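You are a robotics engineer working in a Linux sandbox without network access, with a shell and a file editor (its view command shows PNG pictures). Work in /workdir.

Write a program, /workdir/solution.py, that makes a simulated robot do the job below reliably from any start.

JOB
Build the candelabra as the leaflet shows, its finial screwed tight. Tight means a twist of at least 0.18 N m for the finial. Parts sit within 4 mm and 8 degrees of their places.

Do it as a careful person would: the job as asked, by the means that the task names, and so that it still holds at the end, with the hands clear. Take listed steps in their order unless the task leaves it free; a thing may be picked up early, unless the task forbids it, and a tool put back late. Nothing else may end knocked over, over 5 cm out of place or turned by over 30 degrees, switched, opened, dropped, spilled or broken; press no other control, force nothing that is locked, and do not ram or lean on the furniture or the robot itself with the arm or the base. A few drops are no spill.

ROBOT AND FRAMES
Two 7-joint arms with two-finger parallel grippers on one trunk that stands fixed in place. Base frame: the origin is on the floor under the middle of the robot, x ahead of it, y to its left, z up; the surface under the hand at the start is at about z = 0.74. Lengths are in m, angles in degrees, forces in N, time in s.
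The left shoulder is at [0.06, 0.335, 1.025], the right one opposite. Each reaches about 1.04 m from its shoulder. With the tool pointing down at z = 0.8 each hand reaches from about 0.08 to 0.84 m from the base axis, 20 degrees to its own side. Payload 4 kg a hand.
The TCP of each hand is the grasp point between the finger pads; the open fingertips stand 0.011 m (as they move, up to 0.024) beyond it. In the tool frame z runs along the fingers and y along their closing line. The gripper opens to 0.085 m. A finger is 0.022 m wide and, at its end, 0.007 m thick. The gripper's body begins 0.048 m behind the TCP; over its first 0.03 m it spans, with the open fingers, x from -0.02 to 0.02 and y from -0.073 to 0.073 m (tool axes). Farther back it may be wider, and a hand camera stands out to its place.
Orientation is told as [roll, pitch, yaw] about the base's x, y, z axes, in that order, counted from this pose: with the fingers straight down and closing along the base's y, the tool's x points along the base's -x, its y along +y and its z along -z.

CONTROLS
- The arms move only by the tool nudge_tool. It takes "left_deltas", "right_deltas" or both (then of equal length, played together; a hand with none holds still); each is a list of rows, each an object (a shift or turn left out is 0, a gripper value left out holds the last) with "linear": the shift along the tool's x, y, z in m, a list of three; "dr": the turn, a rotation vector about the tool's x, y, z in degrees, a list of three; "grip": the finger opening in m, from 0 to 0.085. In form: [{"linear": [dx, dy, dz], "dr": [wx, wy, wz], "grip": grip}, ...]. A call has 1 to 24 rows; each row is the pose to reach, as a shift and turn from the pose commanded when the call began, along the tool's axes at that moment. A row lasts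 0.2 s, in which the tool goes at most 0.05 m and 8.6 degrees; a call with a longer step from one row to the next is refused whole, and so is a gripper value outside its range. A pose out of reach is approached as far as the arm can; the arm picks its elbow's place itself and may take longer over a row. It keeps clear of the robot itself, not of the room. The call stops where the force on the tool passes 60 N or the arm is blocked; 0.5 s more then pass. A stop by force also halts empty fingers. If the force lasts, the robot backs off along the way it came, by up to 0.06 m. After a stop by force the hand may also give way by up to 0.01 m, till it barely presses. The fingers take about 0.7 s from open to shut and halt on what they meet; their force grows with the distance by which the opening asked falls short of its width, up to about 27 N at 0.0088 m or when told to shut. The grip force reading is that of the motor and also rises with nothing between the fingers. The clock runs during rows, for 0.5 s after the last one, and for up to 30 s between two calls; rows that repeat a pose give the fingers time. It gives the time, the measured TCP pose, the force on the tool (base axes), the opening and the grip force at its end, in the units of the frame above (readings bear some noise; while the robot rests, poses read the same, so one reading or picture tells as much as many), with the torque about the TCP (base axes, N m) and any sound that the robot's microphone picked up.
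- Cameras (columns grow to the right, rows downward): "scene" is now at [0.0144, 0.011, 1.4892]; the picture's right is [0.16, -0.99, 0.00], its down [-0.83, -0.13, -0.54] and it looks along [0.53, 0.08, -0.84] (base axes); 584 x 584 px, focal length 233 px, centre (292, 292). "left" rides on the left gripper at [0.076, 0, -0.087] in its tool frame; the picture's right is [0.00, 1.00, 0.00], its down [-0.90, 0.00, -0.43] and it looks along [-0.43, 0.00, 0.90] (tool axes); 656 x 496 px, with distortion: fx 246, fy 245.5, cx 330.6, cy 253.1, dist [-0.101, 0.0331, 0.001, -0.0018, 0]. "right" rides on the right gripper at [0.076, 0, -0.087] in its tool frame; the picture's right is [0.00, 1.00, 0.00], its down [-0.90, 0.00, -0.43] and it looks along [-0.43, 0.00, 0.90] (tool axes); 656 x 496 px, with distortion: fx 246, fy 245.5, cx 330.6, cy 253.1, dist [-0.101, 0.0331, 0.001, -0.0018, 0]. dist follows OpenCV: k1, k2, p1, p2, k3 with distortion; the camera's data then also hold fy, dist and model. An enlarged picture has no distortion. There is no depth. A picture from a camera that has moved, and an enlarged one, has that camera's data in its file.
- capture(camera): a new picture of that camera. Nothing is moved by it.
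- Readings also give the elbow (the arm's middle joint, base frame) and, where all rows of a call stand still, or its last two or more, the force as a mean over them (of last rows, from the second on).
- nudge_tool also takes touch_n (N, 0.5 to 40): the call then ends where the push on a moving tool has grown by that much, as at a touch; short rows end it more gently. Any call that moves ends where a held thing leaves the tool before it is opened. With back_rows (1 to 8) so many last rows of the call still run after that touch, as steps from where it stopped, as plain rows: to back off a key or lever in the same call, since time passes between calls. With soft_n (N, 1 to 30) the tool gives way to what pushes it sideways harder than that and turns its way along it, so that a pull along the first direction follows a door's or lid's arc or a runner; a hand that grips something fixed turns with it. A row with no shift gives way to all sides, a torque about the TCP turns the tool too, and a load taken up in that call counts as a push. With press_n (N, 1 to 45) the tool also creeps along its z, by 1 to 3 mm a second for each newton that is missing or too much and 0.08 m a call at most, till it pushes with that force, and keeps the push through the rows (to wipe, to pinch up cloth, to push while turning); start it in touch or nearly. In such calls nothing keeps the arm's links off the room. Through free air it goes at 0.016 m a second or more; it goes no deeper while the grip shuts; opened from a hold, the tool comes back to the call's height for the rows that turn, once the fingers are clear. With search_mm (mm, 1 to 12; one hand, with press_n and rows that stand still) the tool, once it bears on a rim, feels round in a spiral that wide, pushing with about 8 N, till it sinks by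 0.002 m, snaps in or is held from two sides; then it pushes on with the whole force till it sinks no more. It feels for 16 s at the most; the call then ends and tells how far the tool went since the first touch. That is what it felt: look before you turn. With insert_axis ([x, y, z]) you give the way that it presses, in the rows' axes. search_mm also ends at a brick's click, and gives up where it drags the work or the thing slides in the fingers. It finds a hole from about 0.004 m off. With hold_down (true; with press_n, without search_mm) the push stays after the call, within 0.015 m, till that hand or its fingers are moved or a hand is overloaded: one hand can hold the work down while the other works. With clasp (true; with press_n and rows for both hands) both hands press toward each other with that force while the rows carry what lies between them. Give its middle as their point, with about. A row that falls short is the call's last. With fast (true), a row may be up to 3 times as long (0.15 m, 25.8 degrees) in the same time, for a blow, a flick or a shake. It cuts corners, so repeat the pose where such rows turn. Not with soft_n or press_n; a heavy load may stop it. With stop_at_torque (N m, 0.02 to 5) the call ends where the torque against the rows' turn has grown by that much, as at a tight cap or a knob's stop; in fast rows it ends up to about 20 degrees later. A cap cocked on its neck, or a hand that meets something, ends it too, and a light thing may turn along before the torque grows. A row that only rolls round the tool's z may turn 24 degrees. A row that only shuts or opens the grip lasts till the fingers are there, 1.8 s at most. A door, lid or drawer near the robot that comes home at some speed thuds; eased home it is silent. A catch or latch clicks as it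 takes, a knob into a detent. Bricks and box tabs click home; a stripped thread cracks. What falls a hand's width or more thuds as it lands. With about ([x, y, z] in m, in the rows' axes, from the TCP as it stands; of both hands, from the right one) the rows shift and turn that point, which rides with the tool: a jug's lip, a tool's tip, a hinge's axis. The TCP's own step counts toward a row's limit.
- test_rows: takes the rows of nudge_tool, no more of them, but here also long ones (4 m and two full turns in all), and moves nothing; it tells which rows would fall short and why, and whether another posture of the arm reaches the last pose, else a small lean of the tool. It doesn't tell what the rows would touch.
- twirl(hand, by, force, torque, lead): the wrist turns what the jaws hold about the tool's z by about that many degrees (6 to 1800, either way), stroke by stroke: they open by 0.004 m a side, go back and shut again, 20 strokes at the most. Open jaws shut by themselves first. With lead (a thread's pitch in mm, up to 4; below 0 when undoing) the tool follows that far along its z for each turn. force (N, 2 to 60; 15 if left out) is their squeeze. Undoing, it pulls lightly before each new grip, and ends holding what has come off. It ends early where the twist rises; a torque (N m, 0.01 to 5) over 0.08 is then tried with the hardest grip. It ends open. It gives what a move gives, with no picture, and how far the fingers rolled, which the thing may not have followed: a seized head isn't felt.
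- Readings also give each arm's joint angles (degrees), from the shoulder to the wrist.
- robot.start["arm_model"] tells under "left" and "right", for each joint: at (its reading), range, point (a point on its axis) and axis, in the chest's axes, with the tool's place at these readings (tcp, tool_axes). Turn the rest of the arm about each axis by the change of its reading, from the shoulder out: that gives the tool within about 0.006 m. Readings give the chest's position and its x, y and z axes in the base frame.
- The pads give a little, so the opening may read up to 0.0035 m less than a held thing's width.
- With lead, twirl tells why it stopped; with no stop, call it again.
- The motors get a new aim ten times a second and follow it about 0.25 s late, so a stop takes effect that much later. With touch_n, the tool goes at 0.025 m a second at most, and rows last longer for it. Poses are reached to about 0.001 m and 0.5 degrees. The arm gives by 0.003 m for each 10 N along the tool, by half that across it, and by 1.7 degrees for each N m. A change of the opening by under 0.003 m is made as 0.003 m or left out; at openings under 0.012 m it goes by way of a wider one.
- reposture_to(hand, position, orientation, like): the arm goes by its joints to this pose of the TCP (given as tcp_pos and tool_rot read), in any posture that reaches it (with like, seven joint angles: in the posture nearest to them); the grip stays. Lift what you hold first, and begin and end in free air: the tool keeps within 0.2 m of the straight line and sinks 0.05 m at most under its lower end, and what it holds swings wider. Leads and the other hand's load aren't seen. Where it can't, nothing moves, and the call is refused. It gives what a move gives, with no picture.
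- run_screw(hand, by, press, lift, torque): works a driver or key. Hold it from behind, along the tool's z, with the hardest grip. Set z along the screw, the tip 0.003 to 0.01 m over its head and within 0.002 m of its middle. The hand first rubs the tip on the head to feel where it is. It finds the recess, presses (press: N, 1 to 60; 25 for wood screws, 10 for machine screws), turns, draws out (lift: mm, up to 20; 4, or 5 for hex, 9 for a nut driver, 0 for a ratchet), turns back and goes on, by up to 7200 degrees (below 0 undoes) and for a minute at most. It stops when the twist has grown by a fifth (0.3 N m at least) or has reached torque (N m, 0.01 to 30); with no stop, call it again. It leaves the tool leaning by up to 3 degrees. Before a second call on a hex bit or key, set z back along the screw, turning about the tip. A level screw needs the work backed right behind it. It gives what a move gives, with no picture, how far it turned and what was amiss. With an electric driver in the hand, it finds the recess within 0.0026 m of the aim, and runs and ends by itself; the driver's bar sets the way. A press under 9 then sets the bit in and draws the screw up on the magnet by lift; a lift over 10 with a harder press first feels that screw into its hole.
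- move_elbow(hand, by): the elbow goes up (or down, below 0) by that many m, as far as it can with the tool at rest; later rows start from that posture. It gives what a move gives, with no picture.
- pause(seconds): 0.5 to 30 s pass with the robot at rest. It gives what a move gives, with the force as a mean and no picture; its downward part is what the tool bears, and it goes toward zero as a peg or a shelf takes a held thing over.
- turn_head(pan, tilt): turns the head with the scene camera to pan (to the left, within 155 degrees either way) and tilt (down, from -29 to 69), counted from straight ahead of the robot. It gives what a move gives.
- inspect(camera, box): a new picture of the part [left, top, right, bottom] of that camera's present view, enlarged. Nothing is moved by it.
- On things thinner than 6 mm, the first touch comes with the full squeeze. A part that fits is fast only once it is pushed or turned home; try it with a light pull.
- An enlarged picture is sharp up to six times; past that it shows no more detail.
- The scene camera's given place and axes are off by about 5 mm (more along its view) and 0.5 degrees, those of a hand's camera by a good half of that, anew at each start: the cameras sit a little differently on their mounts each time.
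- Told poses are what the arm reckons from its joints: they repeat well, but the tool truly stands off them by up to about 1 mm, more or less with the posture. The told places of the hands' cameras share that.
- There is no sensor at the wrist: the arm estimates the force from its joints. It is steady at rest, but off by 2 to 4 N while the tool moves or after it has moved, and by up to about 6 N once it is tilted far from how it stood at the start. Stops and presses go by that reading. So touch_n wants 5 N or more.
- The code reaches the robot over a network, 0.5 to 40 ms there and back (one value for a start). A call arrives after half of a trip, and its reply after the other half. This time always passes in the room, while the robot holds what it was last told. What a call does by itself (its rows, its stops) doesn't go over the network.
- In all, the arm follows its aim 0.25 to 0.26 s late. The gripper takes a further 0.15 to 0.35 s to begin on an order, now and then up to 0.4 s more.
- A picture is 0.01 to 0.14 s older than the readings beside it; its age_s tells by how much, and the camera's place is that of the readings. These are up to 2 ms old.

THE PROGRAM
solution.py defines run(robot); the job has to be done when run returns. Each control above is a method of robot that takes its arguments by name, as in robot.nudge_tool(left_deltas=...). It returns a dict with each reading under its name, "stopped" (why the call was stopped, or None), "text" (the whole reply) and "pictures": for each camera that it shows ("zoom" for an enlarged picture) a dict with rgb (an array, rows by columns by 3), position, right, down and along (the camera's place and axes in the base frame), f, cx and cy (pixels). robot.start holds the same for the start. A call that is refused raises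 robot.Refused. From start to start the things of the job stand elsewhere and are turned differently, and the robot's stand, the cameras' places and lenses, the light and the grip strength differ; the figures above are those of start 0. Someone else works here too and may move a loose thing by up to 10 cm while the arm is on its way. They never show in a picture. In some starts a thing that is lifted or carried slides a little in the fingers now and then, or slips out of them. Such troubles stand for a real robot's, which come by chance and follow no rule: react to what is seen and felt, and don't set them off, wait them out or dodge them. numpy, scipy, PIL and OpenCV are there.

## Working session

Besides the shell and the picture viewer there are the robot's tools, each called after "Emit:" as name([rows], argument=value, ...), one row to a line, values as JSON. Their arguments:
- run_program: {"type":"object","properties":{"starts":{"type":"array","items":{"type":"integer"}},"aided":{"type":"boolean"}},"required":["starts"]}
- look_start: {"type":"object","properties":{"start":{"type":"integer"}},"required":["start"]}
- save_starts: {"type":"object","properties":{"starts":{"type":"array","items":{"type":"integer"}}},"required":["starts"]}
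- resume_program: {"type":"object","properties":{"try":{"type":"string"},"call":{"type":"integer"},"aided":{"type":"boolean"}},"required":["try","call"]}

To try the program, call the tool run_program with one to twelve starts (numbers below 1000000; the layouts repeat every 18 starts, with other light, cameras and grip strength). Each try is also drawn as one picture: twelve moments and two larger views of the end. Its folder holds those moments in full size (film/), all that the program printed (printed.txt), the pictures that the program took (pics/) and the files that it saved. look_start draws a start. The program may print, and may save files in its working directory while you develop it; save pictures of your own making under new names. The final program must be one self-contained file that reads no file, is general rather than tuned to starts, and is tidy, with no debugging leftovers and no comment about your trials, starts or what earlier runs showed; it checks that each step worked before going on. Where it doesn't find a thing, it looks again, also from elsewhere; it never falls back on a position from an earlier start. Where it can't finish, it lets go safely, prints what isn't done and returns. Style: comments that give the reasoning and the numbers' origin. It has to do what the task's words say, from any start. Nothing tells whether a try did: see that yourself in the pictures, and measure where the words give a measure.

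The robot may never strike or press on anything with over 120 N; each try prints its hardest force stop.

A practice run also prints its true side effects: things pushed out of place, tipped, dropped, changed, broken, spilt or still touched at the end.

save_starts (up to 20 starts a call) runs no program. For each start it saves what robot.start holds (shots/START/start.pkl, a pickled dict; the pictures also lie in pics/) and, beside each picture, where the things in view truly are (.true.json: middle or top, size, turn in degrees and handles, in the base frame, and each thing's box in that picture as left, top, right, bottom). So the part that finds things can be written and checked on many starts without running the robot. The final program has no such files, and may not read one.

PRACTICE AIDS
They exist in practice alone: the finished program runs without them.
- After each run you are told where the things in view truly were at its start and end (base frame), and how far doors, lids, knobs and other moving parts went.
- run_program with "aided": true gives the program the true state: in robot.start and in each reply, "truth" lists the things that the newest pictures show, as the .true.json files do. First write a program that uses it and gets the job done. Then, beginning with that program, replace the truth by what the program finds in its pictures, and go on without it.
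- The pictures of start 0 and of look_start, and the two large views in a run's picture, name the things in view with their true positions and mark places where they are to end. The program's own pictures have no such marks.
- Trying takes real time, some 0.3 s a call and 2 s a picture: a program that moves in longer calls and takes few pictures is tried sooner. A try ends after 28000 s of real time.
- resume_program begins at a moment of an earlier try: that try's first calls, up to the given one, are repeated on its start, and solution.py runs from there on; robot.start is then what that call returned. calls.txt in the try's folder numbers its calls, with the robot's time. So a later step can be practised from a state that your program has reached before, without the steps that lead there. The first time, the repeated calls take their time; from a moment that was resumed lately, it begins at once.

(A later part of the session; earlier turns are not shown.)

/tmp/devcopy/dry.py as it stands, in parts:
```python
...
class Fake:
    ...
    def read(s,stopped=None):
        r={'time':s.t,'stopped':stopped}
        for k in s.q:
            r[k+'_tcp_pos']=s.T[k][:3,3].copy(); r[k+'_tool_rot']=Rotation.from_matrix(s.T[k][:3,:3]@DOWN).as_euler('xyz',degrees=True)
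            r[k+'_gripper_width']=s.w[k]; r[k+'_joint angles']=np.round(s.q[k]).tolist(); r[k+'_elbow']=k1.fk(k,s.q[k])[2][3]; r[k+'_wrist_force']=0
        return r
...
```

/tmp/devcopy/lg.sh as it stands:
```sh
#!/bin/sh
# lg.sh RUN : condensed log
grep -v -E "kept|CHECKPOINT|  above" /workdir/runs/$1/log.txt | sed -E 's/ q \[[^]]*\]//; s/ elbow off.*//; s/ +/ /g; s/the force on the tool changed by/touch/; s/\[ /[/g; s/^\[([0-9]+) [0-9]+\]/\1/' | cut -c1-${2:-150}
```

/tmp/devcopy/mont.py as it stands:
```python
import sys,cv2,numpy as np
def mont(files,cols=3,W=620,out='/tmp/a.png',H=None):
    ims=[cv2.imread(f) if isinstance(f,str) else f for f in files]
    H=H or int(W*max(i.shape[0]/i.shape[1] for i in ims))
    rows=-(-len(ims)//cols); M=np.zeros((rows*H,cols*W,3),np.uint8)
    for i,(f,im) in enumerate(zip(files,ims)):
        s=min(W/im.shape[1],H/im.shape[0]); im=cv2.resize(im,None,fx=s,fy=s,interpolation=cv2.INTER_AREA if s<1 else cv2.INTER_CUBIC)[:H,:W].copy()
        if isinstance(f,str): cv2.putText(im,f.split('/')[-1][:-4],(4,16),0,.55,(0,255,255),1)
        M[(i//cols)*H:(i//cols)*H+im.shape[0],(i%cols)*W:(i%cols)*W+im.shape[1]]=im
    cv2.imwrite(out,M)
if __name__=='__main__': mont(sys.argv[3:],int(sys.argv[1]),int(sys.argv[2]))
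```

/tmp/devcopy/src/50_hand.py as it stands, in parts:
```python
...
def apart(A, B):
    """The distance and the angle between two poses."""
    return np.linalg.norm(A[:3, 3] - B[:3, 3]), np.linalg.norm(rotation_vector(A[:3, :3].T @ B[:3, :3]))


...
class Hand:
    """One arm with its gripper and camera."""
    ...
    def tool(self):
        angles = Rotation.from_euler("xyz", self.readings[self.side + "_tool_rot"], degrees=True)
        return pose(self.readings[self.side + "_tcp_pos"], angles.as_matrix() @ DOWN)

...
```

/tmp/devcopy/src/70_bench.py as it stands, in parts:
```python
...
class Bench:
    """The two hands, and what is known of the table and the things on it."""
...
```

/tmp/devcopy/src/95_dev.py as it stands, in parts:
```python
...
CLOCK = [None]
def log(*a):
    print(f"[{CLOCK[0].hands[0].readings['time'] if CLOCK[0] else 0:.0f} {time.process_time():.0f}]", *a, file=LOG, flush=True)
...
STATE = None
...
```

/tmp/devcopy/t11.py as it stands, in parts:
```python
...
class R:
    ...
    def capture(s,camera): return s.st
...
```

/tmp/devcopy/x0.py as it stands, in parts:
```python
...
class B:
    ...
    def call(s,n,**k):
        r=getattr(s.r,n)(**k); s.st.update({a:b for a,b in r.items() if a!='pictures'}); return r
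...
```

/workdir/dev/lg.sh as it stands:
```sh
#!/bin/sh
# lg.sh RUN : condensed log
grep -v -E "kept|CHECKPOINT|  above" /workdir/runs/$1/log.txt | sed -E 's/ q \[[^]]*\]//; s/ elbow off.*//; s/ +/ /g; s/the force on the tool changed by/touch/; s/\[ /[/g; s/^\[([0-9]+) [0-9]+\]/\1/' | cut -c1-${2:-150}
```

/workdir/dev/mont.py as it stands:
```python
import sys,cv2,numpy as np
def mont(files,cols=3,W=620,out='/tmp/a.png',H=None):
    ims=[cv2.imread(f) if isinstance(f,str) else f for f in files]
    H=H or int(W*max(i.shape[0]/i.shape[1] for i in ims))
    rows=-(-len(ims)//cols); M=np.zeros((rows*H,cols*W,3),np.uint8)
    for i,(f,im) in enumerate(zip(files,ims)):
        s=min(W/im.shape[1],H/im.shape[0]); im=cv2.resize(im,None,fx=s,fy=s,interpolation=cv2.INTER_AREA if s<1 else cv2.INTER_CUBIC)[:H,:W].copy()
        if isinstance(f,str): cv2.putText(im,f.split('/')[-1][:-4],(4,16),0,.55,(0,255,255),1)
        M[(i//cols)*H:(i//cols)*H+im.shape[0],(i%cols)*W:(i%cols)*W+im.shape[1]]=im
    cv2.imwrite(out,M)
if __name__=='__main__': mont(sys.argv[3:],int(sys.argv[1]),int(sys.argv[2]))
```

```bash
cd /workdir; cat dev/src/40_search.py
```

```text
# ---------------------------------------------------------------- searching pictures for things

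BLACK = 14  # sRGB's offset of 0.055: with it added, a change of exposure is one factor on all values


def mosaic(tiles):
    """One picture from equally enlarged parts of one view, their exposures evened out."""
    corners = -np.array([(t["cy"], t["cx"]) for t in tiles])
    origin = corners.min(0)
    corners = np.round(corners - origin).astype(int)
    height, width = tiles[0]["rgb"].shape[:2]
    whole = np.zeros((*(corners.max(0) + (height, width)), 3), np.float32)
    for tile, (top, left) in zip(tiles, corners):
        part, new = whole[top:top + height, left:left + width], tile["rgb"].astype(np.float32) + BLACK
        shared = (part[..., 0] > 0) & (new[..., 0] < 240)
        part[:] = new * (np.median(part[shared, 0] / new[shared, 0]) if shared.any() else 1)
    return dict(tiles[0], rgb=np.maximum(whole - BLACK, 0), cy=-origin[0], cx=-origin[1])


def colour_maps(view):
    """How much (0 to 1) each pixel looks like each stuff.

    Logarithms of colour ratios, counted from those of the red table, depend neither on the light
    nor on the camera's cast. As (yellow, pale): table (0, 0), wood (0.35, 0.3), white (0.1, 0.5),
    brass (0.52 and more, 0.35), and brass that mirrors the table (0.45, -0.35).
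    """
    red, green, blue = np.log(view.rgb + BLACK).transpose(2, 0, 1)
    yellow, pale = green - blue, green - red
    table = (abs(yellow) < 0.2) & (abs(pale + 0.55) < 0.22)
    if table.mean() < 0.02:
        table = pale <= np.percentile(pale, 2)
    yellow, pale, light = (c - np.median(c[table]) for c in (yellow, pale, green))
    white = step(pale, 0.38, 0.1) * step(-yellow, -0.28, 0.1) * step(light, 0.3, 0.2)
    brass = np.max([step(yellow + pale, 0.77, 0.1) * step(yellow, 0.25, 0.1), step(yellow, 0.48, 0.1),
                    step(yellow - 1.2 * pale, 0.3, 0.15) * step(yellow, 0.16, 0.1)], axis=0)
    wood = step(yellow, 0.23, 0.1) * (1 - brass) * (1 - white)
    solid = np.maximum(step(yellow, 0.19, 0.18), white)
    # Cut glass hardly tints the table behind it, but its facets break it up into specks. So do
    # the edges of all opaque things, which are therefore left out.
    fine = 1.5 * MM * view.f / (view.T[2, 3] - TABLE)
    specks = cv2.GaussianBlur(sum(abs(c - cv2.GaussianBlur(c, (0, 0), fine)) for c in (light, pale)), (0, 0), fine)
    opaque = np.maximum(cv2.morphologyEx(step(pale, 0.35, 0.1), cv2.MORPH_OPEN, disc(2 * fine)),
                        cv2.morphologyEx(step(yellow, 0.2, 0.1), cv2.MORPH_OPEN, disc(fine / 2)))
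    glass = step(specks - np.median(specks[table]), 0.02, 0.04) * (1 - cv2.dilate(opaque, disc(3 * fine)))
    # Next to their block the candles take on its tint, up to (0.23, 0.31).
    wax = np.maximum(white, step(pale - yellow, 0.09, 0.1) * step(pale, 0.27, 0.08) * step(light, 0.2, 0.2))
    maps = dict(brass=np.maximum(brass, white * step(light, 0.7, 0.3)), gilt=solid, wax=wax, wood=wood,
                glass=glass, table=(1 - solid) * step(-pale, -0.2, 0.1))
    return {name: m.astype(np.float32) for name, m in maps.items()}


def resting(shape, up, yaw, xy=(0, 0)):
    """The pose of a shape that lies on the table with its middle over xy and its own direction `up` on top."""
    R = rot(Z, yaw) @ swing(up, Z)
    middle = R @ shape.centre
    return pose((xy[0] - middle[0], xy[1] - middle[1], TABLE - (shape.cloud @ R[2]).min()), R)


class Finder:
    """Searches one view for things. What is found is struck out, so that it isn't taken for another."""

    def __init__(self, view, table=None):
        self.view, self.maps = view, colour_maps(view)
        self.known = np.zeros_like(self.maps["table"])
        self.seen_from = inverse(view.T)
        self.small, self.struck = {}, []
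        if table is not None:  # the floor beyond its edges is as pale as wax
            points = view.on_plane(np.indices(self.known.shape)[::-1].transpose(1, 2, 0), TABLE)[..., :2]
            for *outward, offset in ConvexHull(table[:, 0]).equations:
                self.maps["wax"] *= points @ outward + offset < 0

    def copy(self):
        twin = copy.copy(self)
        twin.maps, twin.struck = copy.deepcopy(self.maps), list(self.struck)
        return twin

    def pixels(self, points):
        return self.view.project(apply(self.seen_from, points))

    def scale(self, point):
        """Pixels to the metre there."""
        return self.view.f / max(apply(self.seen_from, point)[2], 0.01)

    def table_outline(self):
        """The corners (x, y) of the largest stretch of bare table."""
        bare = cv2.morphologyEx((self.maps["table"] > 0.5).astype(np.uint8), cv2.MORPH_OPEN, disc(4))
        border = max(cv2.findContours(bare, cv2.RETR_EXTERNAL, cv2.CHAIN_APPROX_SIMPLE)[0], key=cv2.contourArea)
        return cv2.convexHull(self.view.on_plane(border[:, 0], TABLE)[:, :2].astype(np.float32))

    def stencil(self, shape, T, shrink):
        """A shape's silhouette in the picture shrunk by a factor, and the place of its first pixel."""
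        pixels = (self.pixels(apply(T, shape.skin)) + 0.5) / shrink - 0.5
        corner = np.floor(pixels.min(0)).astype(int) - 4
        fine = np.round((pixels - corner) * 2 + 0.5).astype(int)
        mask = np.zeros(2 * (fine.max(0)[::-1] // 2 + 5), np.float32)
        mask[fine[:, 1], fine[:, 0]] = 1
        mask = cv2.morphologyEx(mask, cv2.MORPH_CLOSE, np.ones((3, 3)))
        return cv2.resize(mask, None, fx=0.5, fy=0.5, interpolation=cv2.INTER_AREA), corner

    @staticmethod
    def weights(mask):
        """Positive inside a silhouette and negative just outside it; a perfect match sums to 1."""
        rim = mask - cv2.GaussianBlur(mask, (0, 0), 1.8)
        return 0.7 * rim / np.sum(rim * mask) + 0.3 * mask / np.sum(mask ** 2)

    def shrunk(self, shape, point):
        """The map of a shape's stuff at about 1.5 of its pitches to the pixel, and the factor it is shrunk by."""
        shrink = max(1, int(round(1.5 * shape.pitch * self.scale(point))))
        if (shape.stuff, shrink) not in self.small:
            whole = self.maps[shape.stuff] * (1 - self.known)
            small = cv2.resize(whole, None, fx=1 / shrink, fy=1 / shrink, interpolation=cv2.INTER_AREA)
            self.small[shape.stuff, shrink] = small
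        return self.small[shape.stuff, shrink], shrink

    def scores(self, shape, T, reach=0):
        """How well the colours agree with a shape at T and at shifts of up to `reach` small pixels."""
        small, shrink = self.shrunk(shape, apply(T, shape.centre))
        mask, corner = self.stencil(shape, T, shrink)
        shift = np.float32([[1, 0, reach - corner[0]], [0, 1, reach - corner[1]]])
        part = cv2.warpAffine(small, shift, tuple(np.array(mask.shape[::-1]) + 2 * reach), flags=cv2.INTER_NEAREST,
                              borderMode=cv2.BORDER_REPLICATE)
        return cv2.matchTemplate(part, self.weights(mask), cv2.TM_CCORR)

    def strike(self, shape, T):
        points = apply(T, shape.cloud)
        self.struck.append((shape, apply(T, shape.centre)))
        if not self.view.shows(apply(self.seen_from, points)).any():
            return
        mask = np.zeros(self.known.shape, np.uint8)
        radius = int(np.ceil(2 * shape.pitch * self.scale(points.mean(0))))
        for u, v in np.round(np.clip(self.pixels(points), -9999, 9999)).astype(int):
            cv2.circle(mask, (int(u), int(v)), radius, 1, -1)
        if shape.stuff == "wood":  # parts may lie on it
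            self.maps["wood"] *= 1 - mask
        else:
            self.known = np.maximum(self.known, mask)
        self.small = {}

    def slide(self, shape, T, metres):
        """Shift a pose over the table to where the colours agree best; returns (score, pose)."""
        middle = apply(T, shape.centre)
        shrink = self.shrunk(shape, middle)[1]
        reach = int(np.ceil(metres * self.scale(middle) / shrink))
        _, score, _, best = cv2.minMaxLoc(self.scores(shape, T, reach))
        there = self.view.on_plane(self.pixels(middle) + (np.array(best) - reach) * shrink, middle[2])
        return score, shifted(T, there - middle)

    def candidates(self, shape, table, number):
        """The best matches of a shape's resting poses, tried square by square of the table."""
        side = max(0.1, shape.radius)
        low, high = table.min((0, 1)), table.max((0, 1))
        found = []
        for xy in itertools.product(*(np.arange(a + side / 2, b + side / 2, side) for a, b in zip(low, high))):
            point = np.r_[xy, TABLE + shape.centre[2]]
            if not self.view.shows(apply(self.seen_from, point), -0.5 * side * self.scale(point)):
                continue
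            small, shrink = self.shrunk(shape, point)
            u, v = np.round(self.pixels(point) / shrink).astype(int)
            near = int((0.6 * side + 0.5 * shape.radius) * self.scale(point) / shrink)
            area = self.stencil(shape, resting(shape, Z, 0, xy), shrink)[0].sum()
            if small[max(v - near, 0):max(v + near, 0), max(u - near, 0):max(u + near, 0)].sum() > 0.2 * area:
                found += [self.slide(shape, resting(shape, up, yaw, xy), 0.6 * side)
                          for up, yaws in shape.rests for yaw in yaws]
        chosen = []
        for score, T in sorted(found, key=lambda f: -f[0]):
            marks = apply(T, shape.marks)
            if (score > 0.15 and len(chosen) < number
                    and all(cv2.pointPolygonTest(table, tuple(m[:2]), True) > -0.01 for m in marks)
                    and all(np.abs(marks - other).max() > 0.2 * shape.radius for _, other in chosen)):
                chosen.append((T, marks))
        return [T for T, _ in chosen]

    def refine(self, shape, T):
        """Fit a rough pose, first by colour in the perspective of its own place, then by edges."""
        for degrees in (6, 3):
            turned = [turn(Z, d, apply(T, shape.centre)) @ T for d in (0, -degrees, degrees)]
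            T = max((self.slide(shape, t, 0.2 * shape.radius) for t in turned), key=lambda f: f[0])[1]
        T, quality = fit_pose(shape, [self.view], T, shape.unrest)
        # One view hardly tells the distance, but nothing lies lower than the table.
        sight, sunk = self.view.T[:3, 3] - apply(T, shape.centre), TABLE - apply(T, shape.cloud)[:, 2].min()
        return shifted(T, sight * max(sunk, 0) / sight[2]), quality

    def merit(self, shape, T, quality):
        """How surely edges and colours together show a thing that hasn't been struck out yet."""
        middle = apply(T, shape.centre)
        if any(other is shape and np.linalg.norm(middle - there) < 0.3 * shape.radius for other, there in self.struck):
            return 0.0
        return quality * float(self.scores(shape, T, 1).max())

    def find(self, shape, count, table):
        """Up to `count` things of a shape as (pose, merit). Clear ones are struck out before dim ones are sought."""
        found = []
        for least in (0.3, 0.2, shape.least):
            if len(found) == count:
                break
            fits = [self.refine(shape, T) for T in self.candidates(shape, table, 4 + shape.choices * (count - len(found)))]
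            while fits and len(found) < count:
                merits = [self.merit(shape, *f) for f in fits]
                best = int(np.argmax(merits))
                if merits[best] < least:
                    break
                found.append((fits.pop(best)[0], merits[best]))
                self.strike(shape, found[-1][0])
        return found
```

```bash
cd /workdir; cat dev/src/30_vision.py
```

```text
# ---------------------------------------------------------------- fitting shapes to pictures

def step(value, at, width):
    return np.clip((value - at) / width + 0.5, 0, 1)


def disc(radius):
    size = 2 * max(1, int(round(radius))) + 1
    return cv2.getStructuringElement(cv2.MORPH_ELLIPSE, (size, size))


def sample(image, pixels):
    pixels = np.asarray(pixels, np.float32)
    return cv2.remap(image, pixels[..., 0], pixels[..., 1], cv2.INTER_LINEAR, borderMode=cv2.BORDER_REPLICATE)


def camera_pose(picture):
    axes = np.array([picture[k] for k in ("right", "down", "along")]).T
    return pose(picture["position"], Rotation.from_matrix(axes).as_matrix())


class View:
    """An enlarged picture with its camera's pose T, and the boxes of a hand at `tool` that stand in its way."""

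    def __init__(self, picture, correction, tool=None, boxes=()):
        self.told = camera_pose(picture)
        self.T = self.told @ correction
        self.f = picture["f"]
        self.centre = np.array([picture["cx"], picture["cy"]]) - 0.5  # pixel middles lie at +0.5
        self.rgb = cv2.GaussianBlur(picture["rgb"].astype(np.float32), (0, 0), 0.8)
        self.level = cv2.GaussianBlur(self.rgb, (0, 0), 3) + 8
        self.size = np.array(self.rgb.shape[1::-1])
        self.tool, self.boxes = tool, boxes

    def project(self, seen):
        """Pixels of points given in the camera's frame."""
        return self.f * seen[..., :2] / np.maximum(seen[..., 2:], 0.01) + self.centre

    def on_plane(self, pixels, height):
        """Where the rays through pixels meet a level plane."""
        flat = (np.asarray(pixels) - self.centre) / self.f
        rays = flat @ self.T[:3, :2].T + self.T[:3, 2]
        return self.T[:3, 3] + rays * (height - self.T[2, 3]) / np.minimum(rays[..., 2:], -0.1)

    def shows(self, seen, margin=3):
        """Which points (camera frame) lie in the picture and not behind the hand."""
        pixels = self.project(seen)
        inside = np.all((pixels > margin) & (pixels < self.size - 1 - margin), axis=-1)
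        if self.tool is not None:
            mount = inverse(self.tool) @ self.T
            rays = seen @ mount[:3, :3].T + 1e-9
            for low, high in self.boxes:
                a, b = (low - mount[:3, 3]) / rays, (high - mount[:3, 3]) / rays
                enter, leave = np.minimum(a, b).max(-1), np.maximum(a, b).min(-1)
                inside &= ~((enter < leave) & (enter < 0.99) & (leave > 0))
        return inside

    def edge_strength(self, pixels, normals, offsets):
        """How strongly (0 to 1) the colour changes across lines, at offsets along their normals."""
        tangents = normals[:, ::-1] * (1, -1)
        grid = pixels[:, None] + offsets[:, None] * normals[:, None]
        ahead, behind = (sum(sample(self.rgb, grid + side * normals[:, None] + t * tangents[:, None])
                             for t in (-1.5, 0, 1.5)) for side in (1, -1))
        change = (ahead - behind) / 3 / sample(self.level, grid)
        red, green, blue = change.transpose(2, 0, 1)
        # Hue counts double: shadows and gleams change the brightness but hardly the hue.
        size = np.sqrt((red - green) ** 2 + (green - blue) ** 2 + (0.5 * change.mean(-1)) ** 2)
        return size / (size + 0.08)


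def contour(shape, T, others=None):
    """The edge pieces that show of a shape at T (camera frame), with their outward directions.

    Returns their indices, the unit directions in the picture, and which lie on the outline.
    """
    sight = unit(shape.points - inverse(T)[:3, 3])
    a, b = np.sum(shape.left * sight, axis=1) < 0, np.sum(shape.right * sight, axis=1) < 0
    index = np.flatnonzero((a != b) | (shape.crease & a))
    seen = apply(T, shape.points[index])
    seen[:, 2] = np.maximum(seen[:, 2], 0.01)
    flat = seen[:, :2] / seen[:, 2:]

    def in_picture(direction):
        direction = direction @ T[:3, :3].T
        return direction[:, :2] - flat * direction[:, 2:]

    run = in_picture(shape.tangents[index])
    normals = unit(run[:, ::-1] * (1, -1))
    normals *= np.sign(np.sum(normals * in_picture(shape.left[index] + shape.right[index]), axis=1))[:, None]

    # A coarse depth picture of the skin tells which pieces are hidden.
    cell = 1.3 * shape.pitch / seen[:, 2].min()
    corner = flat.min(0) - 4 * cell
    size = ((flat.max(0) - corner) / cell).astype(int) + 5

    def depths(points):
        points = points[points[:, 2] > 0.01]
        cells = np.floor((points[:, :2] / points[:, 2:] - corner) / cell).astype(int)
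        keep = np.all((cells >= 0) & (cells < size), axis=1)
        depth = np.full(size[0] * size[1], 9.0)
        np.minimum.at(depth, cells[keep] @ (size[1], 1), points[keep, 2])
        return depth.reshape(size)

    own = depths(apply(T, shape.skin))
    here = tuple(((flat - corner) / cell).astype(int).T)
    beside = tuple(((flat - corner) / cell + 1.6 * normals).astype(int).T)
    keep = cv2.dilate(own, np.ones((3, 3)))[here] > seen[:, 2] - 1.5 * shape.pitch
    keep &= np.linalg.norm(run, axis=1) > 0.3  # an edge seen end-on has no direction
    if others is not None and len(others):
        # The nearer a thing stands to the camera, the wider apart its points fall.
        spacing = 1 + int(np.clip(1.8 * MM / np.percentile(others[:, 2], 2) / cell, 1, 5))
        keep &= cv2.erode(depths(others), np.ones((spacing, spacing)))[here] > seen[:, 2] - 3 * MM
    outline = (a != b)[index] & (own[beside] > 8)
    return index[keep], normals[keep], outline[keep]


def match(shape, view, T, others, window):
    """Pair the edges of a shape at T (camera frame) with the picture's edges within a window (m)."""
    index, normals, _ = contour(shape, T, others)
    seen = apply(T, shape.points[index])
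    keep = view.shows(seen)
    index, normals, seen = index[keep], normals[keep], seen[keep]
    if len(index) < 8:
        return None
    pixels = view.project(seen)
    reach = max(window * view.f / np.median(seen[:, 2]), 2.0)
    stride = 0.5 if reach < 6 else 1.0
    offsets = np.arange(-np.ceil(reach / stride), np.ceil(reach / stride) + 1) * stride
    strength = view.edge_strength(pixels, normals, offsets)
    before, middle, after = strength[:, :-2], strength[:, 1:-1], strength[:, 2:]
    peak = (middle >= before) & (middle > after)
    # Below 0.2 a peak is the camera's grain.
    merit = peak * np.maximum(middle - 0.2, 0) * np.exp(-0.5 * (offsets[1:-1] / (0.6 * reach)) ** 2)
    best = np.arange(len(index)), merit.argmax(1)
    bend = np.minimum(before[best] - 2 * middle[best] + after[best], -1e-6)
    offset = offsets[1:-1][best[1]] + stride * np.clip(0.5 * (before[best] - after[best]) / bend, -0.5, 0.5)
    trust = np.minimum(merit[best] / 0.2, 1)
    return dict(index=index, normals=normals, goal=pixels + offset[:, None] * normals, trust=trust,
                metres=seen[:, 2] / view.f, offset=offset, reach=reach)


def fit(shape, views, place, sigma, x=None, others=None, windows=(5, 3.5, 2.5, 1.5, 1, 0.6, 0.6)):
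    """Find the parameters x at which a shape's edges lie on those of the pictures.

    place(x) gives the shape's pose in each view's camera frame; sigma is how far x may be from
    zero. Returns x and the share of the visible edges that found a partner close by.
    """
    x = np.zeros(len(sigma)) if x is None else np.array(x, float)
    others = others or [None] * len(views)
    for window in windows:
        pairs = [match(shape, v, T, o, window * MM) for v, T, o in zip(views, place(x), others)]
        found = [m for m in pairs if m]
        if not found:
            return x, 0.0

        def misfit(x):
            return np.concatenate([
                np.sum((v.project(apply(T, shape.points[m["index"]])) - m["goal"]) * m["normals"], axis=1) * m["metres"]
                for v, T, m in zip(views, place(x), pairs) if m])

        lengths = np.concatenate([shape.lengths[m["index"]] for m in found])
        trust = np.concatenate([m["trust"] for m in found])
        scale = np.concatenate([0.3 * m["reach"] * m["metres"] for m in found])
        error = misfit(x)
        slope = np.array([misfit(x + d) - error for d in np.diag(sigma) * 0.01]).T * 100
        move = np.zeros(len(x))
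        for _ in range(4):
            # Every 5 mm of edge counts as one measurement; far partners count for little.
            weight = trust * lengths / (5 * MM) / (scale ** 2 + (error + slope @ move) ** 2)
            move = -np.linalg.solve(slope.T * weight @ slope + np.eye(len(x)), slope.T * weight @ error + x / sigma)
        x += move * sigma
    close = np.exp(-0.5 * ((error + slope @ move) / scale) ** 2)
    return x, float(lengths @ (trust * close) / lengths.sum())


def fit_often(shape, views, place, sigma, others, tries, enough):
    """Like fit(). If the fit from zero isn't good enough, up to `tries` more are started round it."""
    x, quality = fit(shape, views, place, sigma, None, others)
    random = np.random.default_rng(0)
    for _ in range(tries):
        if quality >= enough:
            break
        start = random.normal(size=len(sigma)) * sigma
        x, quality = max((x, quality), fit(shape, views, place, sigma, start, others), key=lambda f: f[1])
    return x, quality


def fit_pose(shape, views, guess, sigma, others=None, tries=0, enough=1.0):
    """The pose of a shape near a guess, and the quality of the fit (0 to 1).

    sigma applies along and about level axes through the shape's middle; `others` are points that may hide it.
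    """
    frame, cameras = pose(apply(guess, shape.centre)), [inverse(v.T) for v in views]
    hiders = None if others is None else [apply(C, others) for C in cameras]
    x, quality = fit_often(shape, views, lambda x: [C @ nudged(guess, x, frame) for C in cameras], sigma, hiders, tries, enough)
    return nudged(guess, x, frame), quality
```

```bash
cd /workdir/dev; cat >> src/95_dev.py <<'EOF'
DROP = {}
#DROP
if DROP:
    RNG = [None]
    _nudge, _travel, _head_view = Hand.nudge, Bench.travel, Bench.head_view
    def _t(job, hand, goal, grip=None):
        if RNG[0] is None: RNG[0] = np.random.default_rng(int(abs(hand.tool[0, 3]) * 1e4) + DROP.get("seed", 0))
        hand.drop = bool(hand.held) and apart(hand.tool, goal)[0] > 0.05 and RNG[0].random() < DROP.get(hand.held.shape.name, 0) * 0.6 ** getattr(hand, "drops", {}).get((hand.held.shape.name, len(job.built)), 0)
        return _travel(job, hand, goal, grip)
    def _n(hand, rows, **o):
        if getattr(hand, "drop", False) and hand.held and len(rows) > 2:
            hand.drop = False; k = int(RNG[0].integers(0, max(1, min(len(rows) - 2, 14))))
            hand.drops = getattr(hand, "drops", {}); key = (hand.held.shape.name, len(CLOCK[0].built)); hand.drops[key] = hand.drops.get(key, 0) + 1
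            rows = rows[:k + 4]; rows[k]["grip"] = min(hand.opening + 0.025, FULL)
            _nudge(hand, rows)
            log("DROP", hand.held.shape.name, "from", np.round(hand.held.middle, 3), "tilt", round(hand.held.tilt)); RNG.append(hand.held.shape.name)
            hand.call("pause", seconds=1)
            _nudge(hand, [{"grip": 0.0}])
            return "the held thing left the tool"
        return _nudge(hand, rows, **o)
    def _h(job):
        view = _head_view(job)
        if len(RNG) > 1:
            name = RNG.pop(); t = job.robot.r.capture(camera="scene").get("truth", []); job.robot.n += 1
            log("LANDED", name, [(x["centre"], x["tilt"]) for x in t if {"arm": "candle arm", "candle": "taper"}.get(name, name) in x["name"] and (x["tilt"] > 3 or x["centre"][2] < 0.88)])
        return view
    Hand.nudge, Bench.travel, Bench.head_view = _n, _t, _h
EOF
cat > mk.sh <<'EOF'
#!/bin/sh
# [DROP='dict(...)'] mk.sh [RUN CALL] : development build, optionally with a saved state
cd /workdir/dev; cat src/*.py > ../solution.py
if [ -n "$DROP" ]; then sed -i "s/^#DROP/DROP = $DROP/" ../solution.py; fi
if [ -n "$1" ]; then python3 -c "
import base64;s=open('../solution.py').read()
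open('../solution.py','w').write(s.replace('#STATE','STATE='+repr(base64.b64encode(open('../runs/$1/state$2.pkl','rb').read()))))"; fi
python3 -m py_compile ../solution.py && wc -l ../solution.py
EOF
DROP='dict(ball=0.9,hub=0.9,finial=0.5,arm=0.6,dish=0.7,candle=0.5)' ./mk.sh
```

```text
2196 ../solution.py
```

Emit:
run_program(starts=[50,2,3,7], aided=true)

```text
start 50: the program ran to its end; ended at 1428 s after 949 calls; force stops 0; side effects: cd ball on the floor; picture: runs/034_start50/film.png
truly, at the start (base frame, m): candelabra foot middle [0.567, 0.099, 0.814], turned -136.0 degrees; crystal ball middle [0.483, 0.325, 0.765], turned 23.0 degrees; arm hub middle [0.609, 0.313, 0.753], turned -85.0 degrees; candle arm middle [0.493, -0.226, 0.769], turned -107.0 degrees; drip dish middle [0.429, 0.429, 0.749], turned -84.0 degrees; taper candle middle [0.515, 0.487, 0.81], turned -90.0 degrees; candle arm middle [0.56, -0.122, 0.778], turned -86.0 degrees; drip dish middle [0.576, 0.402, 0.749], turned -104.0 degrees; taper candle middle [0.573, 0.487, 0.81], turned -90.0 degrees; candle arm middle [0.668, -0.168, 0.772], turned 45.0 degrees; drip dish middle [0.694, 0.374, 0.749], turned -21.0 degrees; taper candle middle [0.631, 0.486, 0.81], turned -90.0 degrees; candle arm middle [0.78, 0.115, 0.768], turned -56.0 degrees; drip dish middle [0.7, 0.279, 0.749], turned -79.0 degrees; taper candle middle [0.689, 0.486, 0.81], turned -90.0 degrees; finial middle [0.771, 0.223, 0.753], turned -77.0 degrees
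truly, at the end (base frame, m): candelabra foot middle [0.567, 0.099, 0.814], turned -136.0 degrees; crystal ball middle [0.261, -0.24, 0.025], turned -8.0 degrees; arm hub middle [0.609, 0.313, 0.753], turned -85.0 degrees; candle arm middle [0.493, -0.226, 0.769], turned -107.0 degrees; drip dish middle [0.429, 0.429, 0.749], turned -84.0 degrees; taper candle middle [0.515, 0.487, 0.81], turned -90.0 degrees; candle arm middle [0.56, -0.122, 0.778], turned -86.0 degrees; drip dish middle [0.576, 0.402, 0.749], turned -104.0 degrees; taper candle middle [0.573, 0.487, 0.81], turned -90.0 degrees; candle arm middle [0.668, -0.168, 0.772], turned 45.0 degrees; drip dish middle [0.694, 0.374, 0.749], turned -21.0 degrees; taper candle middle [0.631, 0.486, 0.81], turned -90.0 degrees; candle arm middle [0.78, 0.115, 0.768], turned -56.0 degrees; drip dish middle [0.7, 0.279, 0.749], turned -79.0 degrees; taper candle middle [0.689, 0.486, 0.81], turned -90.0 degrees; finial middle [0.771, 0.223, 0.753], turned -77.0 degrees
Looking again: the left hand didn't arrive: the held thing left the tool
Looking again: no ball is to be found
Looking again: no ball is to be found
Looking again: no ball is to be found
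Looking again: no ball is to be found
Looking again: no ball is to be found
Looking again: no ball is to be found
Looking again: no ball is to be found
Looking again: no ball is to be found
Looking again: no ball is to be found
Looking again: no ball is to be found
Looking again: no ball is to be found
Looking again: no ball is to be found
Looking again: no ball is to be found
Looking again: no ball is to be found
Looking again: no ball is to be found
Not done: place the ball, place the hub, place the finial, place the arm, place the arm, place the arm, place the arm, place the dish, place the dish, place the dish, place the dish, place the candle, place the candle, place the candle, place the candle, tighten the finial.

start 2: the program ran to its end; ended at 876 s after 480 calls; force stops 0; side effects: none; picture: runs/034_start2/film.png
truly, at the start (base frame, m): candelabra foot middle [0.518, -0.009, 0.814], turned 17.0 degrees; crystal ball middle [0.592, 0.165, 0.765], turned 147.0 degrees; arm hub middle [0.841, -0.104, 0.753], turned -170.0 degrees; candle arm middle [0.499, -0.326, 0.778], turned -99.0 degrees; drip dish middle [0.466, 0.15, 0.749], turned -13.0 degrees; taper candle middle [0.487, 0.305, 0.81], turned -88.0 degrees; candle arm middle [0.561, -0.336, 0.778], turned -99.0 degrees; drip dish middle [0.739, 0.391, 0.749], turned 88.0 degrees; taper candle middle [0.545, 0.307, 0.81], turned -88.0 degrees; candle arm middle [0.662, -0.404, 0.774], turned 73.0 degrees; drip dish middle [0.732, 0.021, 0.749], turned -12.0 degrees; taper candle middle [0.603, 0.31, 0.81], turned -88.0 degrees; candle arm middle [0.624, -0.155, 0.768], turned 7.0 degrees; drip dish middle [0.858, 0.115, 0.749], turned -174.0 degrees; taper candle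 middle [0.661, 0.312, 0.81], turned -88.0 degrees; finial middle [0.66, -0.08, 0.753], turned 91.0 degrees
truly, at the end (base frame, m): candelabra foot middle [0.518, -0.009, 0.814], turned 17.0 degrees; crystal ball middle [0.536, 0.259, 0.764], turned -86.0 degrees; arm hub middle [0.841, -0.104, 0.753], turned -170.0 degrees; candle arm middle [0.499, -0.326, 0.778], turned -99.0 degrees; drip dish middle [0.466, 0.15, 0.749], turned -13.0 degrees; taper candle middle [0.487, 0.305, 0.81], turned -88.0 degrees; candle arm middle [0.561, -0.336, 0.778], turned -99.0 degrees; drip dish middle [0.739, 0.391, 0.749], turned 88.0 degrees; taper candle middle [0.545, 0.307, 0.81], turned -88.0 degrees; candle arm middle [0.662, -0.404, 0.774], turned 73.0 degrees; drip dish middle [0.732, 0.021, 0.749], turned -12.0 degrees; taper candle middle [0.603, 0.31, 0.81], turned -88.0 degrees; candle arm middle [0.624, -0.155, 0.768], turned 7.0 degrees; drip dish middle [0.858, 0.115, 0.749], turned -174.0 degrees; taper candle middle [0.661, 0.312, 0.81], turned -88.0 degrees; finial middle [0.66, -0.08, 0.753], turned 91.0 degrees
Looking again: the left hand didn't arrive: the held thing left the tool
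Looking again: the fingers didn't close on the ball
Looking again: the ball isn't where it was
Looking again: the ball isn't where it was
Looking again: the fingers didn't close on the ball
Looking again: the ball isn't where it was
Looking again: the ball isn't where it was
Looking again: the left hand didn't arrive: the held thing left the tool
Looking again: the fingers didn't close on the ball
Looking again: the ball isn't where it was
Looking again: the ball isn't where it was
Not done: place the ball, place the hub, place the finial, place the arm, place the arm, place the arm, place the arm, place the dish, place the dish, place the dish, place the dish, place the candle, place the candle, place the candle, place the candle, tighten the finial.

start 3: the program ran to its end; ended at 1492 s after 972 calls; force stops 0; side effects: cd ball on the floor; picture: runs/034_start3/film.png
truly, at the start (base frame, m): candelabra foot middle [0.452, 0.0, 0.814], turned -90.0 degrees; crystal ball middle [0.447, 0.234, 0.765], turned 168.0 degrees; arm hub middle [0.447, 0.131, 0.753], turned -59.0 degrees; candle arm middle [0.273, -0.189, 0.768], turned -104.0 degrees; drip dish middle [0.423, 0.491, 0.749], turned -106.0 degrees; taper candle middle [0.443, 0.328, 0.81], turned -84.0 degrees; candle arm middle [0.588, -0.278, 0.768], turned -110.0 degrees; drip dish middle [0.633, 0.053, 0.749], turned -119.0 degrees; taper candle middle [0.501, 0.334, 0.81], turned -84.0 degrees; candle arm middle [0.289, -0.017, 0.768], turned -16.0 degrees; drip dish middle [0.618, 0.454, 0.749], turned 165.0 degrees; taper candle middle [0.559, 0.34, 0.81], turned -84.0 degrees; candle arm middle [0.612, -0.025, 0.768], turned -177.0 degrees; drip dish middle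 [0.582, 0.247, 0.749], turned 86.0 degrees; taper candle middle [0.616, 0.345, 0.81], turned -84.0 degrees; finial middle [0.359, 0.225, 0.753], turned 131.0 degrees
truly, at the end (base frame, m): candelabra foot middle [0.452, 0.0, 0.814], turned -90.0 degrees; crystal ball middle [0.304, 0.466, 0.025], turned -130.0 degrees; arm hub middle [0.448, 0.132, 0.753], turned -60.0 degrees; candle arm middle [0.273, -0.189, 0.768], turned -104.0 degrees; drip dish middle [0.423, 0.491, 0.749], turned -106.0 degrees; taper candle middle [0.443, 0.328, 0.81], turned -84.0 degrees; candle arm middle [0.588, -0.278, 0.768], turned -110.0 degrees; drip dish middle [0.633, 0.053, 0.749], turned -119.0 degrees; taper candle middle [0.501, 0.334, 0.81], turned -84.0 degrees; candle arm middle [0.289, -0.017, 0.768], turned -16.0 degrees; drip dish middle [0.618, 0.454, 0.749], turned 165.0 degrees; taper candle middle [0.559, 0.34, 0.81], turned -84.0 degrees; candle arm middle [0.612, -0.025, 0.768], turned -177.0 degrees; drip dish middle [0.582, 0.247, 0.749], turned 86.0 degrees; taper candle middle [0.616, 0.345, 0.81], turned -84.0 degrees; finial middle [0.359, 0.225, 0.753], turned 131.0 degrees
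Looking again: the left hand didn't arrive: the held thing left the tool
Looking again: no ball is to be found
Looking again: no ball is to be found
Looking again: no ball is to be found
Looking again: no ball is to be found
Looking again: no ball is to be found
Looking again: no ball is to be found
Looking again: no ball is to be found
Looking again: no ball is to be found
Looking again: no ball is to be found
Looking again: no ball is to be found
Looking again: no ball is to be found
Looking again: no ball is to be found
Looking again: no ball is to be found
Looking again: no ball is to be found
Looking again: no ball is to be found
Not done: place the ball, place the hub, place the finial, place the arm, place the arm, place the arm, place the arm, place the dish, place the dish, place the dish, place the dish, place the candle, place the candle, place the candle, place the candle, tighten the finial.

start 7: the program ran to its end; ended at 1031 s after 565 calls; force stops 0; side effects: none; picture: runs/034_start7/film.png
truly, at the start (base frame, m): candelabra foot middle [0.509, 0.043, 0.814], turned 36.0 degrees; crystal ball middle [0.377, -0.099, 0.765], turned 96.0 degrees; arm hub middle [0.434, 0.437, 0.753], turned 77.0 degrees; candle arm middle [0.418, -0.2, 0.773], turned -173.0 degrees; drip dish middle [0.522, 0.27, 0.749], turned -54.0 degrees; taper candle middle [0.375, 0.36, 0.81], turned -90.0 degrees; candle arm middle [0.689, 0.009, 0.768], turned -79.0 degrees; drip dish middle [0.339, 0.199, 0.749], turned 139.0 degrees; taper candle middle [0.433, 0.36, 0.81], turned -90.0 degrees; candle arm middle [0.344, 0.055, 0.768], turned -174.0 degrees; drip dish middle [0.618, 0.215, 0.749], turned -88.0 degrees; taper candle middle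 [0.491, 0.36, 0.81], turned -90.0 degrees; candle arm middle [0.567, -0.383, 0.768], turned 117.0 degrees; drip dish middle [0.735, 0.107, 0.749], turned 180.0 degrees; taper candle middle [0.549, 0.36, 0.81], turned -90.0 degrees; finial middle [0.649, -0.17, 0.753], turned -135.0 degrees
truly, at the end (base frame, m): candelabra foot middle [0.509, 0.043, 0.814], turned 36.0 degrees; crystal ball middle [0.377, -0.012, 0.765], turned -69.0 degrees; arm hub middle [0.434, 0.437, 0.753], turned 77.0 degrees; candle arm middle [0.418, -0.2, 0.773], turned -173.0 degrees; drip dish middle [0.522, 0.27, 0.749], turned -54.0 degrees; taper candle middle [0.375, 0.36, 0.81], turned -90.0 degrees; candle arm middle [0.689, 0.009, 0.768], turned -79.0 degrees; drip dish middle [0.339, 0.199, 0.749], turned 139.0 degrees; taper candle middle [0.433, 0.36, 0.81], turned -90.0 degrees; candle arm middle [0.345, 0.09, 0.753], turned -163.0 degrees; drip dish middle [0.618, 0.215, 0.749], turned -88.0 degrees; taper candle middle [0.491, 0.36, 0.81], turned -90.0 degrees; candle arm middle [0.567, -0.383, 0.768], turned 117.0 degrees; drip dish middle [0.735, 0.107, 0.749], turned 180.0 degrees; taper candle middle [0.549, 0.36, 0.81], turned -90.0 degrees; finial middle [0.649, -0.17, 0.753], turned -135.0 degrees
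Looking again: the left hand didn't arrive: the held thing left the tool
Looking again: the ball isn't where it was
Looking again: the ball isn't where it was
Looking again: the ball isn't where it was
Looking again: the ball isn't where it was
Looking again: the ball isn't where it was
Looking again: the ball isn't where it was
Looking again: the ball isn't where it was
Looking again: the ball isn't where it was
Looking again: the ball isn't where it was
Looking again: the ball isn't where it was
Looking again: the ball isn't where it was
Looking again: the right hand didn't arrive: the held thing left the tool
Looking again: the right hand didn't arrive: the held thing left the tool
Looking again: the fingers didn't close on the ball
Looking again: the left hand didn't arrive: stopped in row 2 (left hand): the held thing left the tool; the commanded pose is now the measured one
Not done: place the ball, place the hub, place the finial, place the arm, place the arm, place the arm, place the arm, place the dish, place the dish, place the dish, place the dish, place the candle, place the candle, place the candle, place the candle, tighten the finial.
```

```bash
cd /workdir; for s in 50 2 3 7; do echo == $s; dev/lg.sh 034_start$s 170 | grep -E "DROP|LANDED|locate ball|found ball|gripped" | head -14; done
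```

```text
== 50
17 found ball [([0.49, 0.322, 0.765], 0.24)]
93 locate ball [0.8 -1. 0.4] at [0.483 0.3254 0.7654] tilt 0.4 q 0.57 merit 0.26
101 gripped 0.048 roll 24
106 DROP ball from [0.551 0.149 0.949] tilt 3
117 LANDED ball [([0.261, -0.24, 0.025], 66)]
133 found ball []
152 found ball []
156 found ball []
160 found ball []
171 found ball []
175 found ball []
183 found ball []
187 found ball []
200 found ball []
== 2
15 found ball [([0.604, 0.164, 0.765], 0.22)]
93 locate ball [-1.4 -2.1 -0.2] at [0.5909 0.1642 0.7649] tilt 0.3 q 0.5 merit 0.29
103 gripped 0.0479 roll 119
107 DROP ball from [0.483 -0.028 0.935] tilt 0
122 LANDED ball [([0.529, 0.149, 0.765], 90)]
137 found ball [([0.53, 0.155, 0.765], 0.14)]
164 locate ball [-0.9 -2.5 -0.5] at [0.5294 0.1527 0.7645] tilt 21.4 q 0.31 merit 0.17
164 locate ball [1.4 -3.4 -0. ] at [0.5316 0.1519 0.765 ] tilt 0.2 q 0.24 merit 0.13
183 locate ball [-0.2 -4. 3.2] at [0.5292 0.1487 0.7677] tilt 21.4 q 0.29 merit 0.16
183 locate ball [-1.8 -4.9 1.2] at [0.5275 0.1478 0.7657] tilt 0.3 q 0.3 merit 0.11
194 gripped 0.0568 roll -32
218 found ball [([0.538, 0.147, 0.765], 0.13)]
246 locate ball [-3. 1.5 0.4] at [0.5349 0.1486 0.7655] tilt 0.1 q 0.31 merit 0.08
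274 found ball []
== 3
21 found ball [([0.446, 0.23, 0.765], 0.26)]
101 locate ball [3.1 1.1 0. ] at [0.4485 0.2338 0.7651] tilt 0.3 q 0.46 merit 0.2
112 gripped 0.0492 roll -1
118 DROP ball from [0.415 -0.01 0.935] tilt 0
130 LANDED ball [([0.304, 0.466, 0.025], 114)]
146 found ball []
165 found ball []
176 found ball []
179 found ball []
190 found ball []
193 found ball []
201 found ball []
205 found ball []
216 found ball []
== 7
16 found ball [([0.387, -0.098, 0.765], 0.34)]
94 locate ball [3. 1.1 0.2] at [0.3786 -0.0981 0.7652] tilt 0.1 q 0.64 merit 0.3
102 gripped 0.0481 roll 47
106 DROP ball from [0.474 0.024 0.934] tilt 0
119 LANDED ball [([0.278, -0.084, 0.765], 0)]
135 found ball [([0.276, -0.084, 0.765], 0.36)]
159 locate ball [3.1 1.6 0.2] at [0.2788 -0.0826 0.7654] tilt 0.1 q 0.66 merit 0.01
184 found ball []
212 found ball [([0.277, -0.084, 0.765], 0.19)]
220 locate ball [1. 0.4 0.4] at [0.2778 -0.0841 0.7655] tilt 0.3 q 0.6 merit 0.04
242 found ball []
269 found ball [([0.277, -0.085, 0.765], 0.19)]
276 locate ball [1.2 1. 0.2] at [0.278 -0.0839 0.7652] tilt 0.2 q 0.63 merit 0.05
298 found ball []
```

```bash
cd /workdir; ls runs/034_start7 | grep look_ball | grep jpg | head -5 | tr '\n' ' '; ls runs/034_start2 | grep look_ball | grep jpg | tr '\n' ' '; python3 dev/mont.py 3 500 $(ls runs/034_start7/*look_ball.jpg | sed -n '2,3p;12p') $(ls runs/034_start2/*look_ball.jpg | sed -n '2,4p'); dev/lg.sh 034_start7 150 | tail -32 | grep -v found
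```

```text
k010_look_ball.jpg k014_look_ball.jpg k019_look_ball.jpg k024_look_ball.jpg k029_look_ball.jpg k010_look_ball.jpg k014_look_ball.jpg k015_look_ball.jpg k019_look_ball.jpg k024_look_ball.jpg k029_look_ball.jpg k030_look_ball.jpg k035_look_ball.jpg k040_look_ball.jpg k045_look_ball.jpg k046_look_ball.jpg k051_look_ball.jpg k055_look_ball.jpg k059_look_ball.jpg k064_look_ball.jpg 921 locate ball [-1.1 2.8 -3.9] at [0.4111 -0.0336 0.7607] tilt 5.2 q 0.29 merit 0.12
921 locate ball [-0.9 3. -2. ] at [0.4113 -0.0335 0.7627] tilt 15.6 q 0.29 merit 0.12
921 plan ball left tilt 28 30 roll 3 44 open 0.067 0.067 cost 1.16 to [0.51 0.045 0.8 ] True rise 0.008
931 locate ball [0.5 -3.9 5.5] at [0.4116 -0.0376 0.7662] tilt 5.2 q 0.31 merit 0.16
931 locate ball [-0.3 -2.7 4.3] at [0.4108 -0.0364 0.7651] tilt 0.2 q 0.32 merit 0.16
931 plan ball left tilt 28 30 roll -3 -46 open 0.067 0.067 cost 1.18 to [0.51 0.045 0.8 ] True rise 0.008
942 gripped 0.0572 roll -3
943 TROUBLE the fingers didn't close on the ball
952 foot still? [-0.5 -1. 0.4] 0.72
966 base foot [-0.3 -0. -0. ] 0.0 at [0.5095 0.0447 0.74 ] q 0.86
966 seated ball [-5.5 0.9 -4.4] 2.8 q 0.24 (empty)
966 plan ball left tilt 31 30 roll 16 43 open 0.067 0.067 cost 1.12 to [0.51 0.045 0.8 ] True rise 0.008
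991 locate ball [4.1 -0.5 -0. ] at [0.4157 -0.0381 0.7662] tilt 5.3 q 0.3 merit 0.14
991 locate ball [3. 0.6 -1.3] at [0.4146 -0.0369 0.7649] tilt 0.1 q 0.29 merit 0.13
991 plan ball left tilt 26 30 roll -29 -53 open 0.067 0.067 cost 0.99 to [0.51 0.045 0.8 ] True rise 0.008
1000 locate ball [-1.6 -1.5 -0. ] at [0.4141 -0.0396 0.7661] tilt 5.3 q 0.33 merit 0.14
1000 locate ball [-1.5 -0.1 -0.9] at [0.4142 -0.0382 0.7653] tilt 0.6 q 0.33 merit 0.13
1000 plan ball left tilt 26 30 roll -16 43 open 0.067 0.067 cost 0.97 to [0.51 0.045 0.8 ] True rise 0.008
1011 gripped 0.0477 roll -16
1013 miss [0.2 1.1 1. ] 0.2 roll -17
1013 TROUBLE the left hand didn't arrive: stopped in row 2 (left hand): the held thing left the tool; the commanded pose is now the measured one
1015 DROP ball from [0.377 -0.084 0.802] tilt 1
1018 miss [7.2 5.4 1.4] 7.5 roll 22
```

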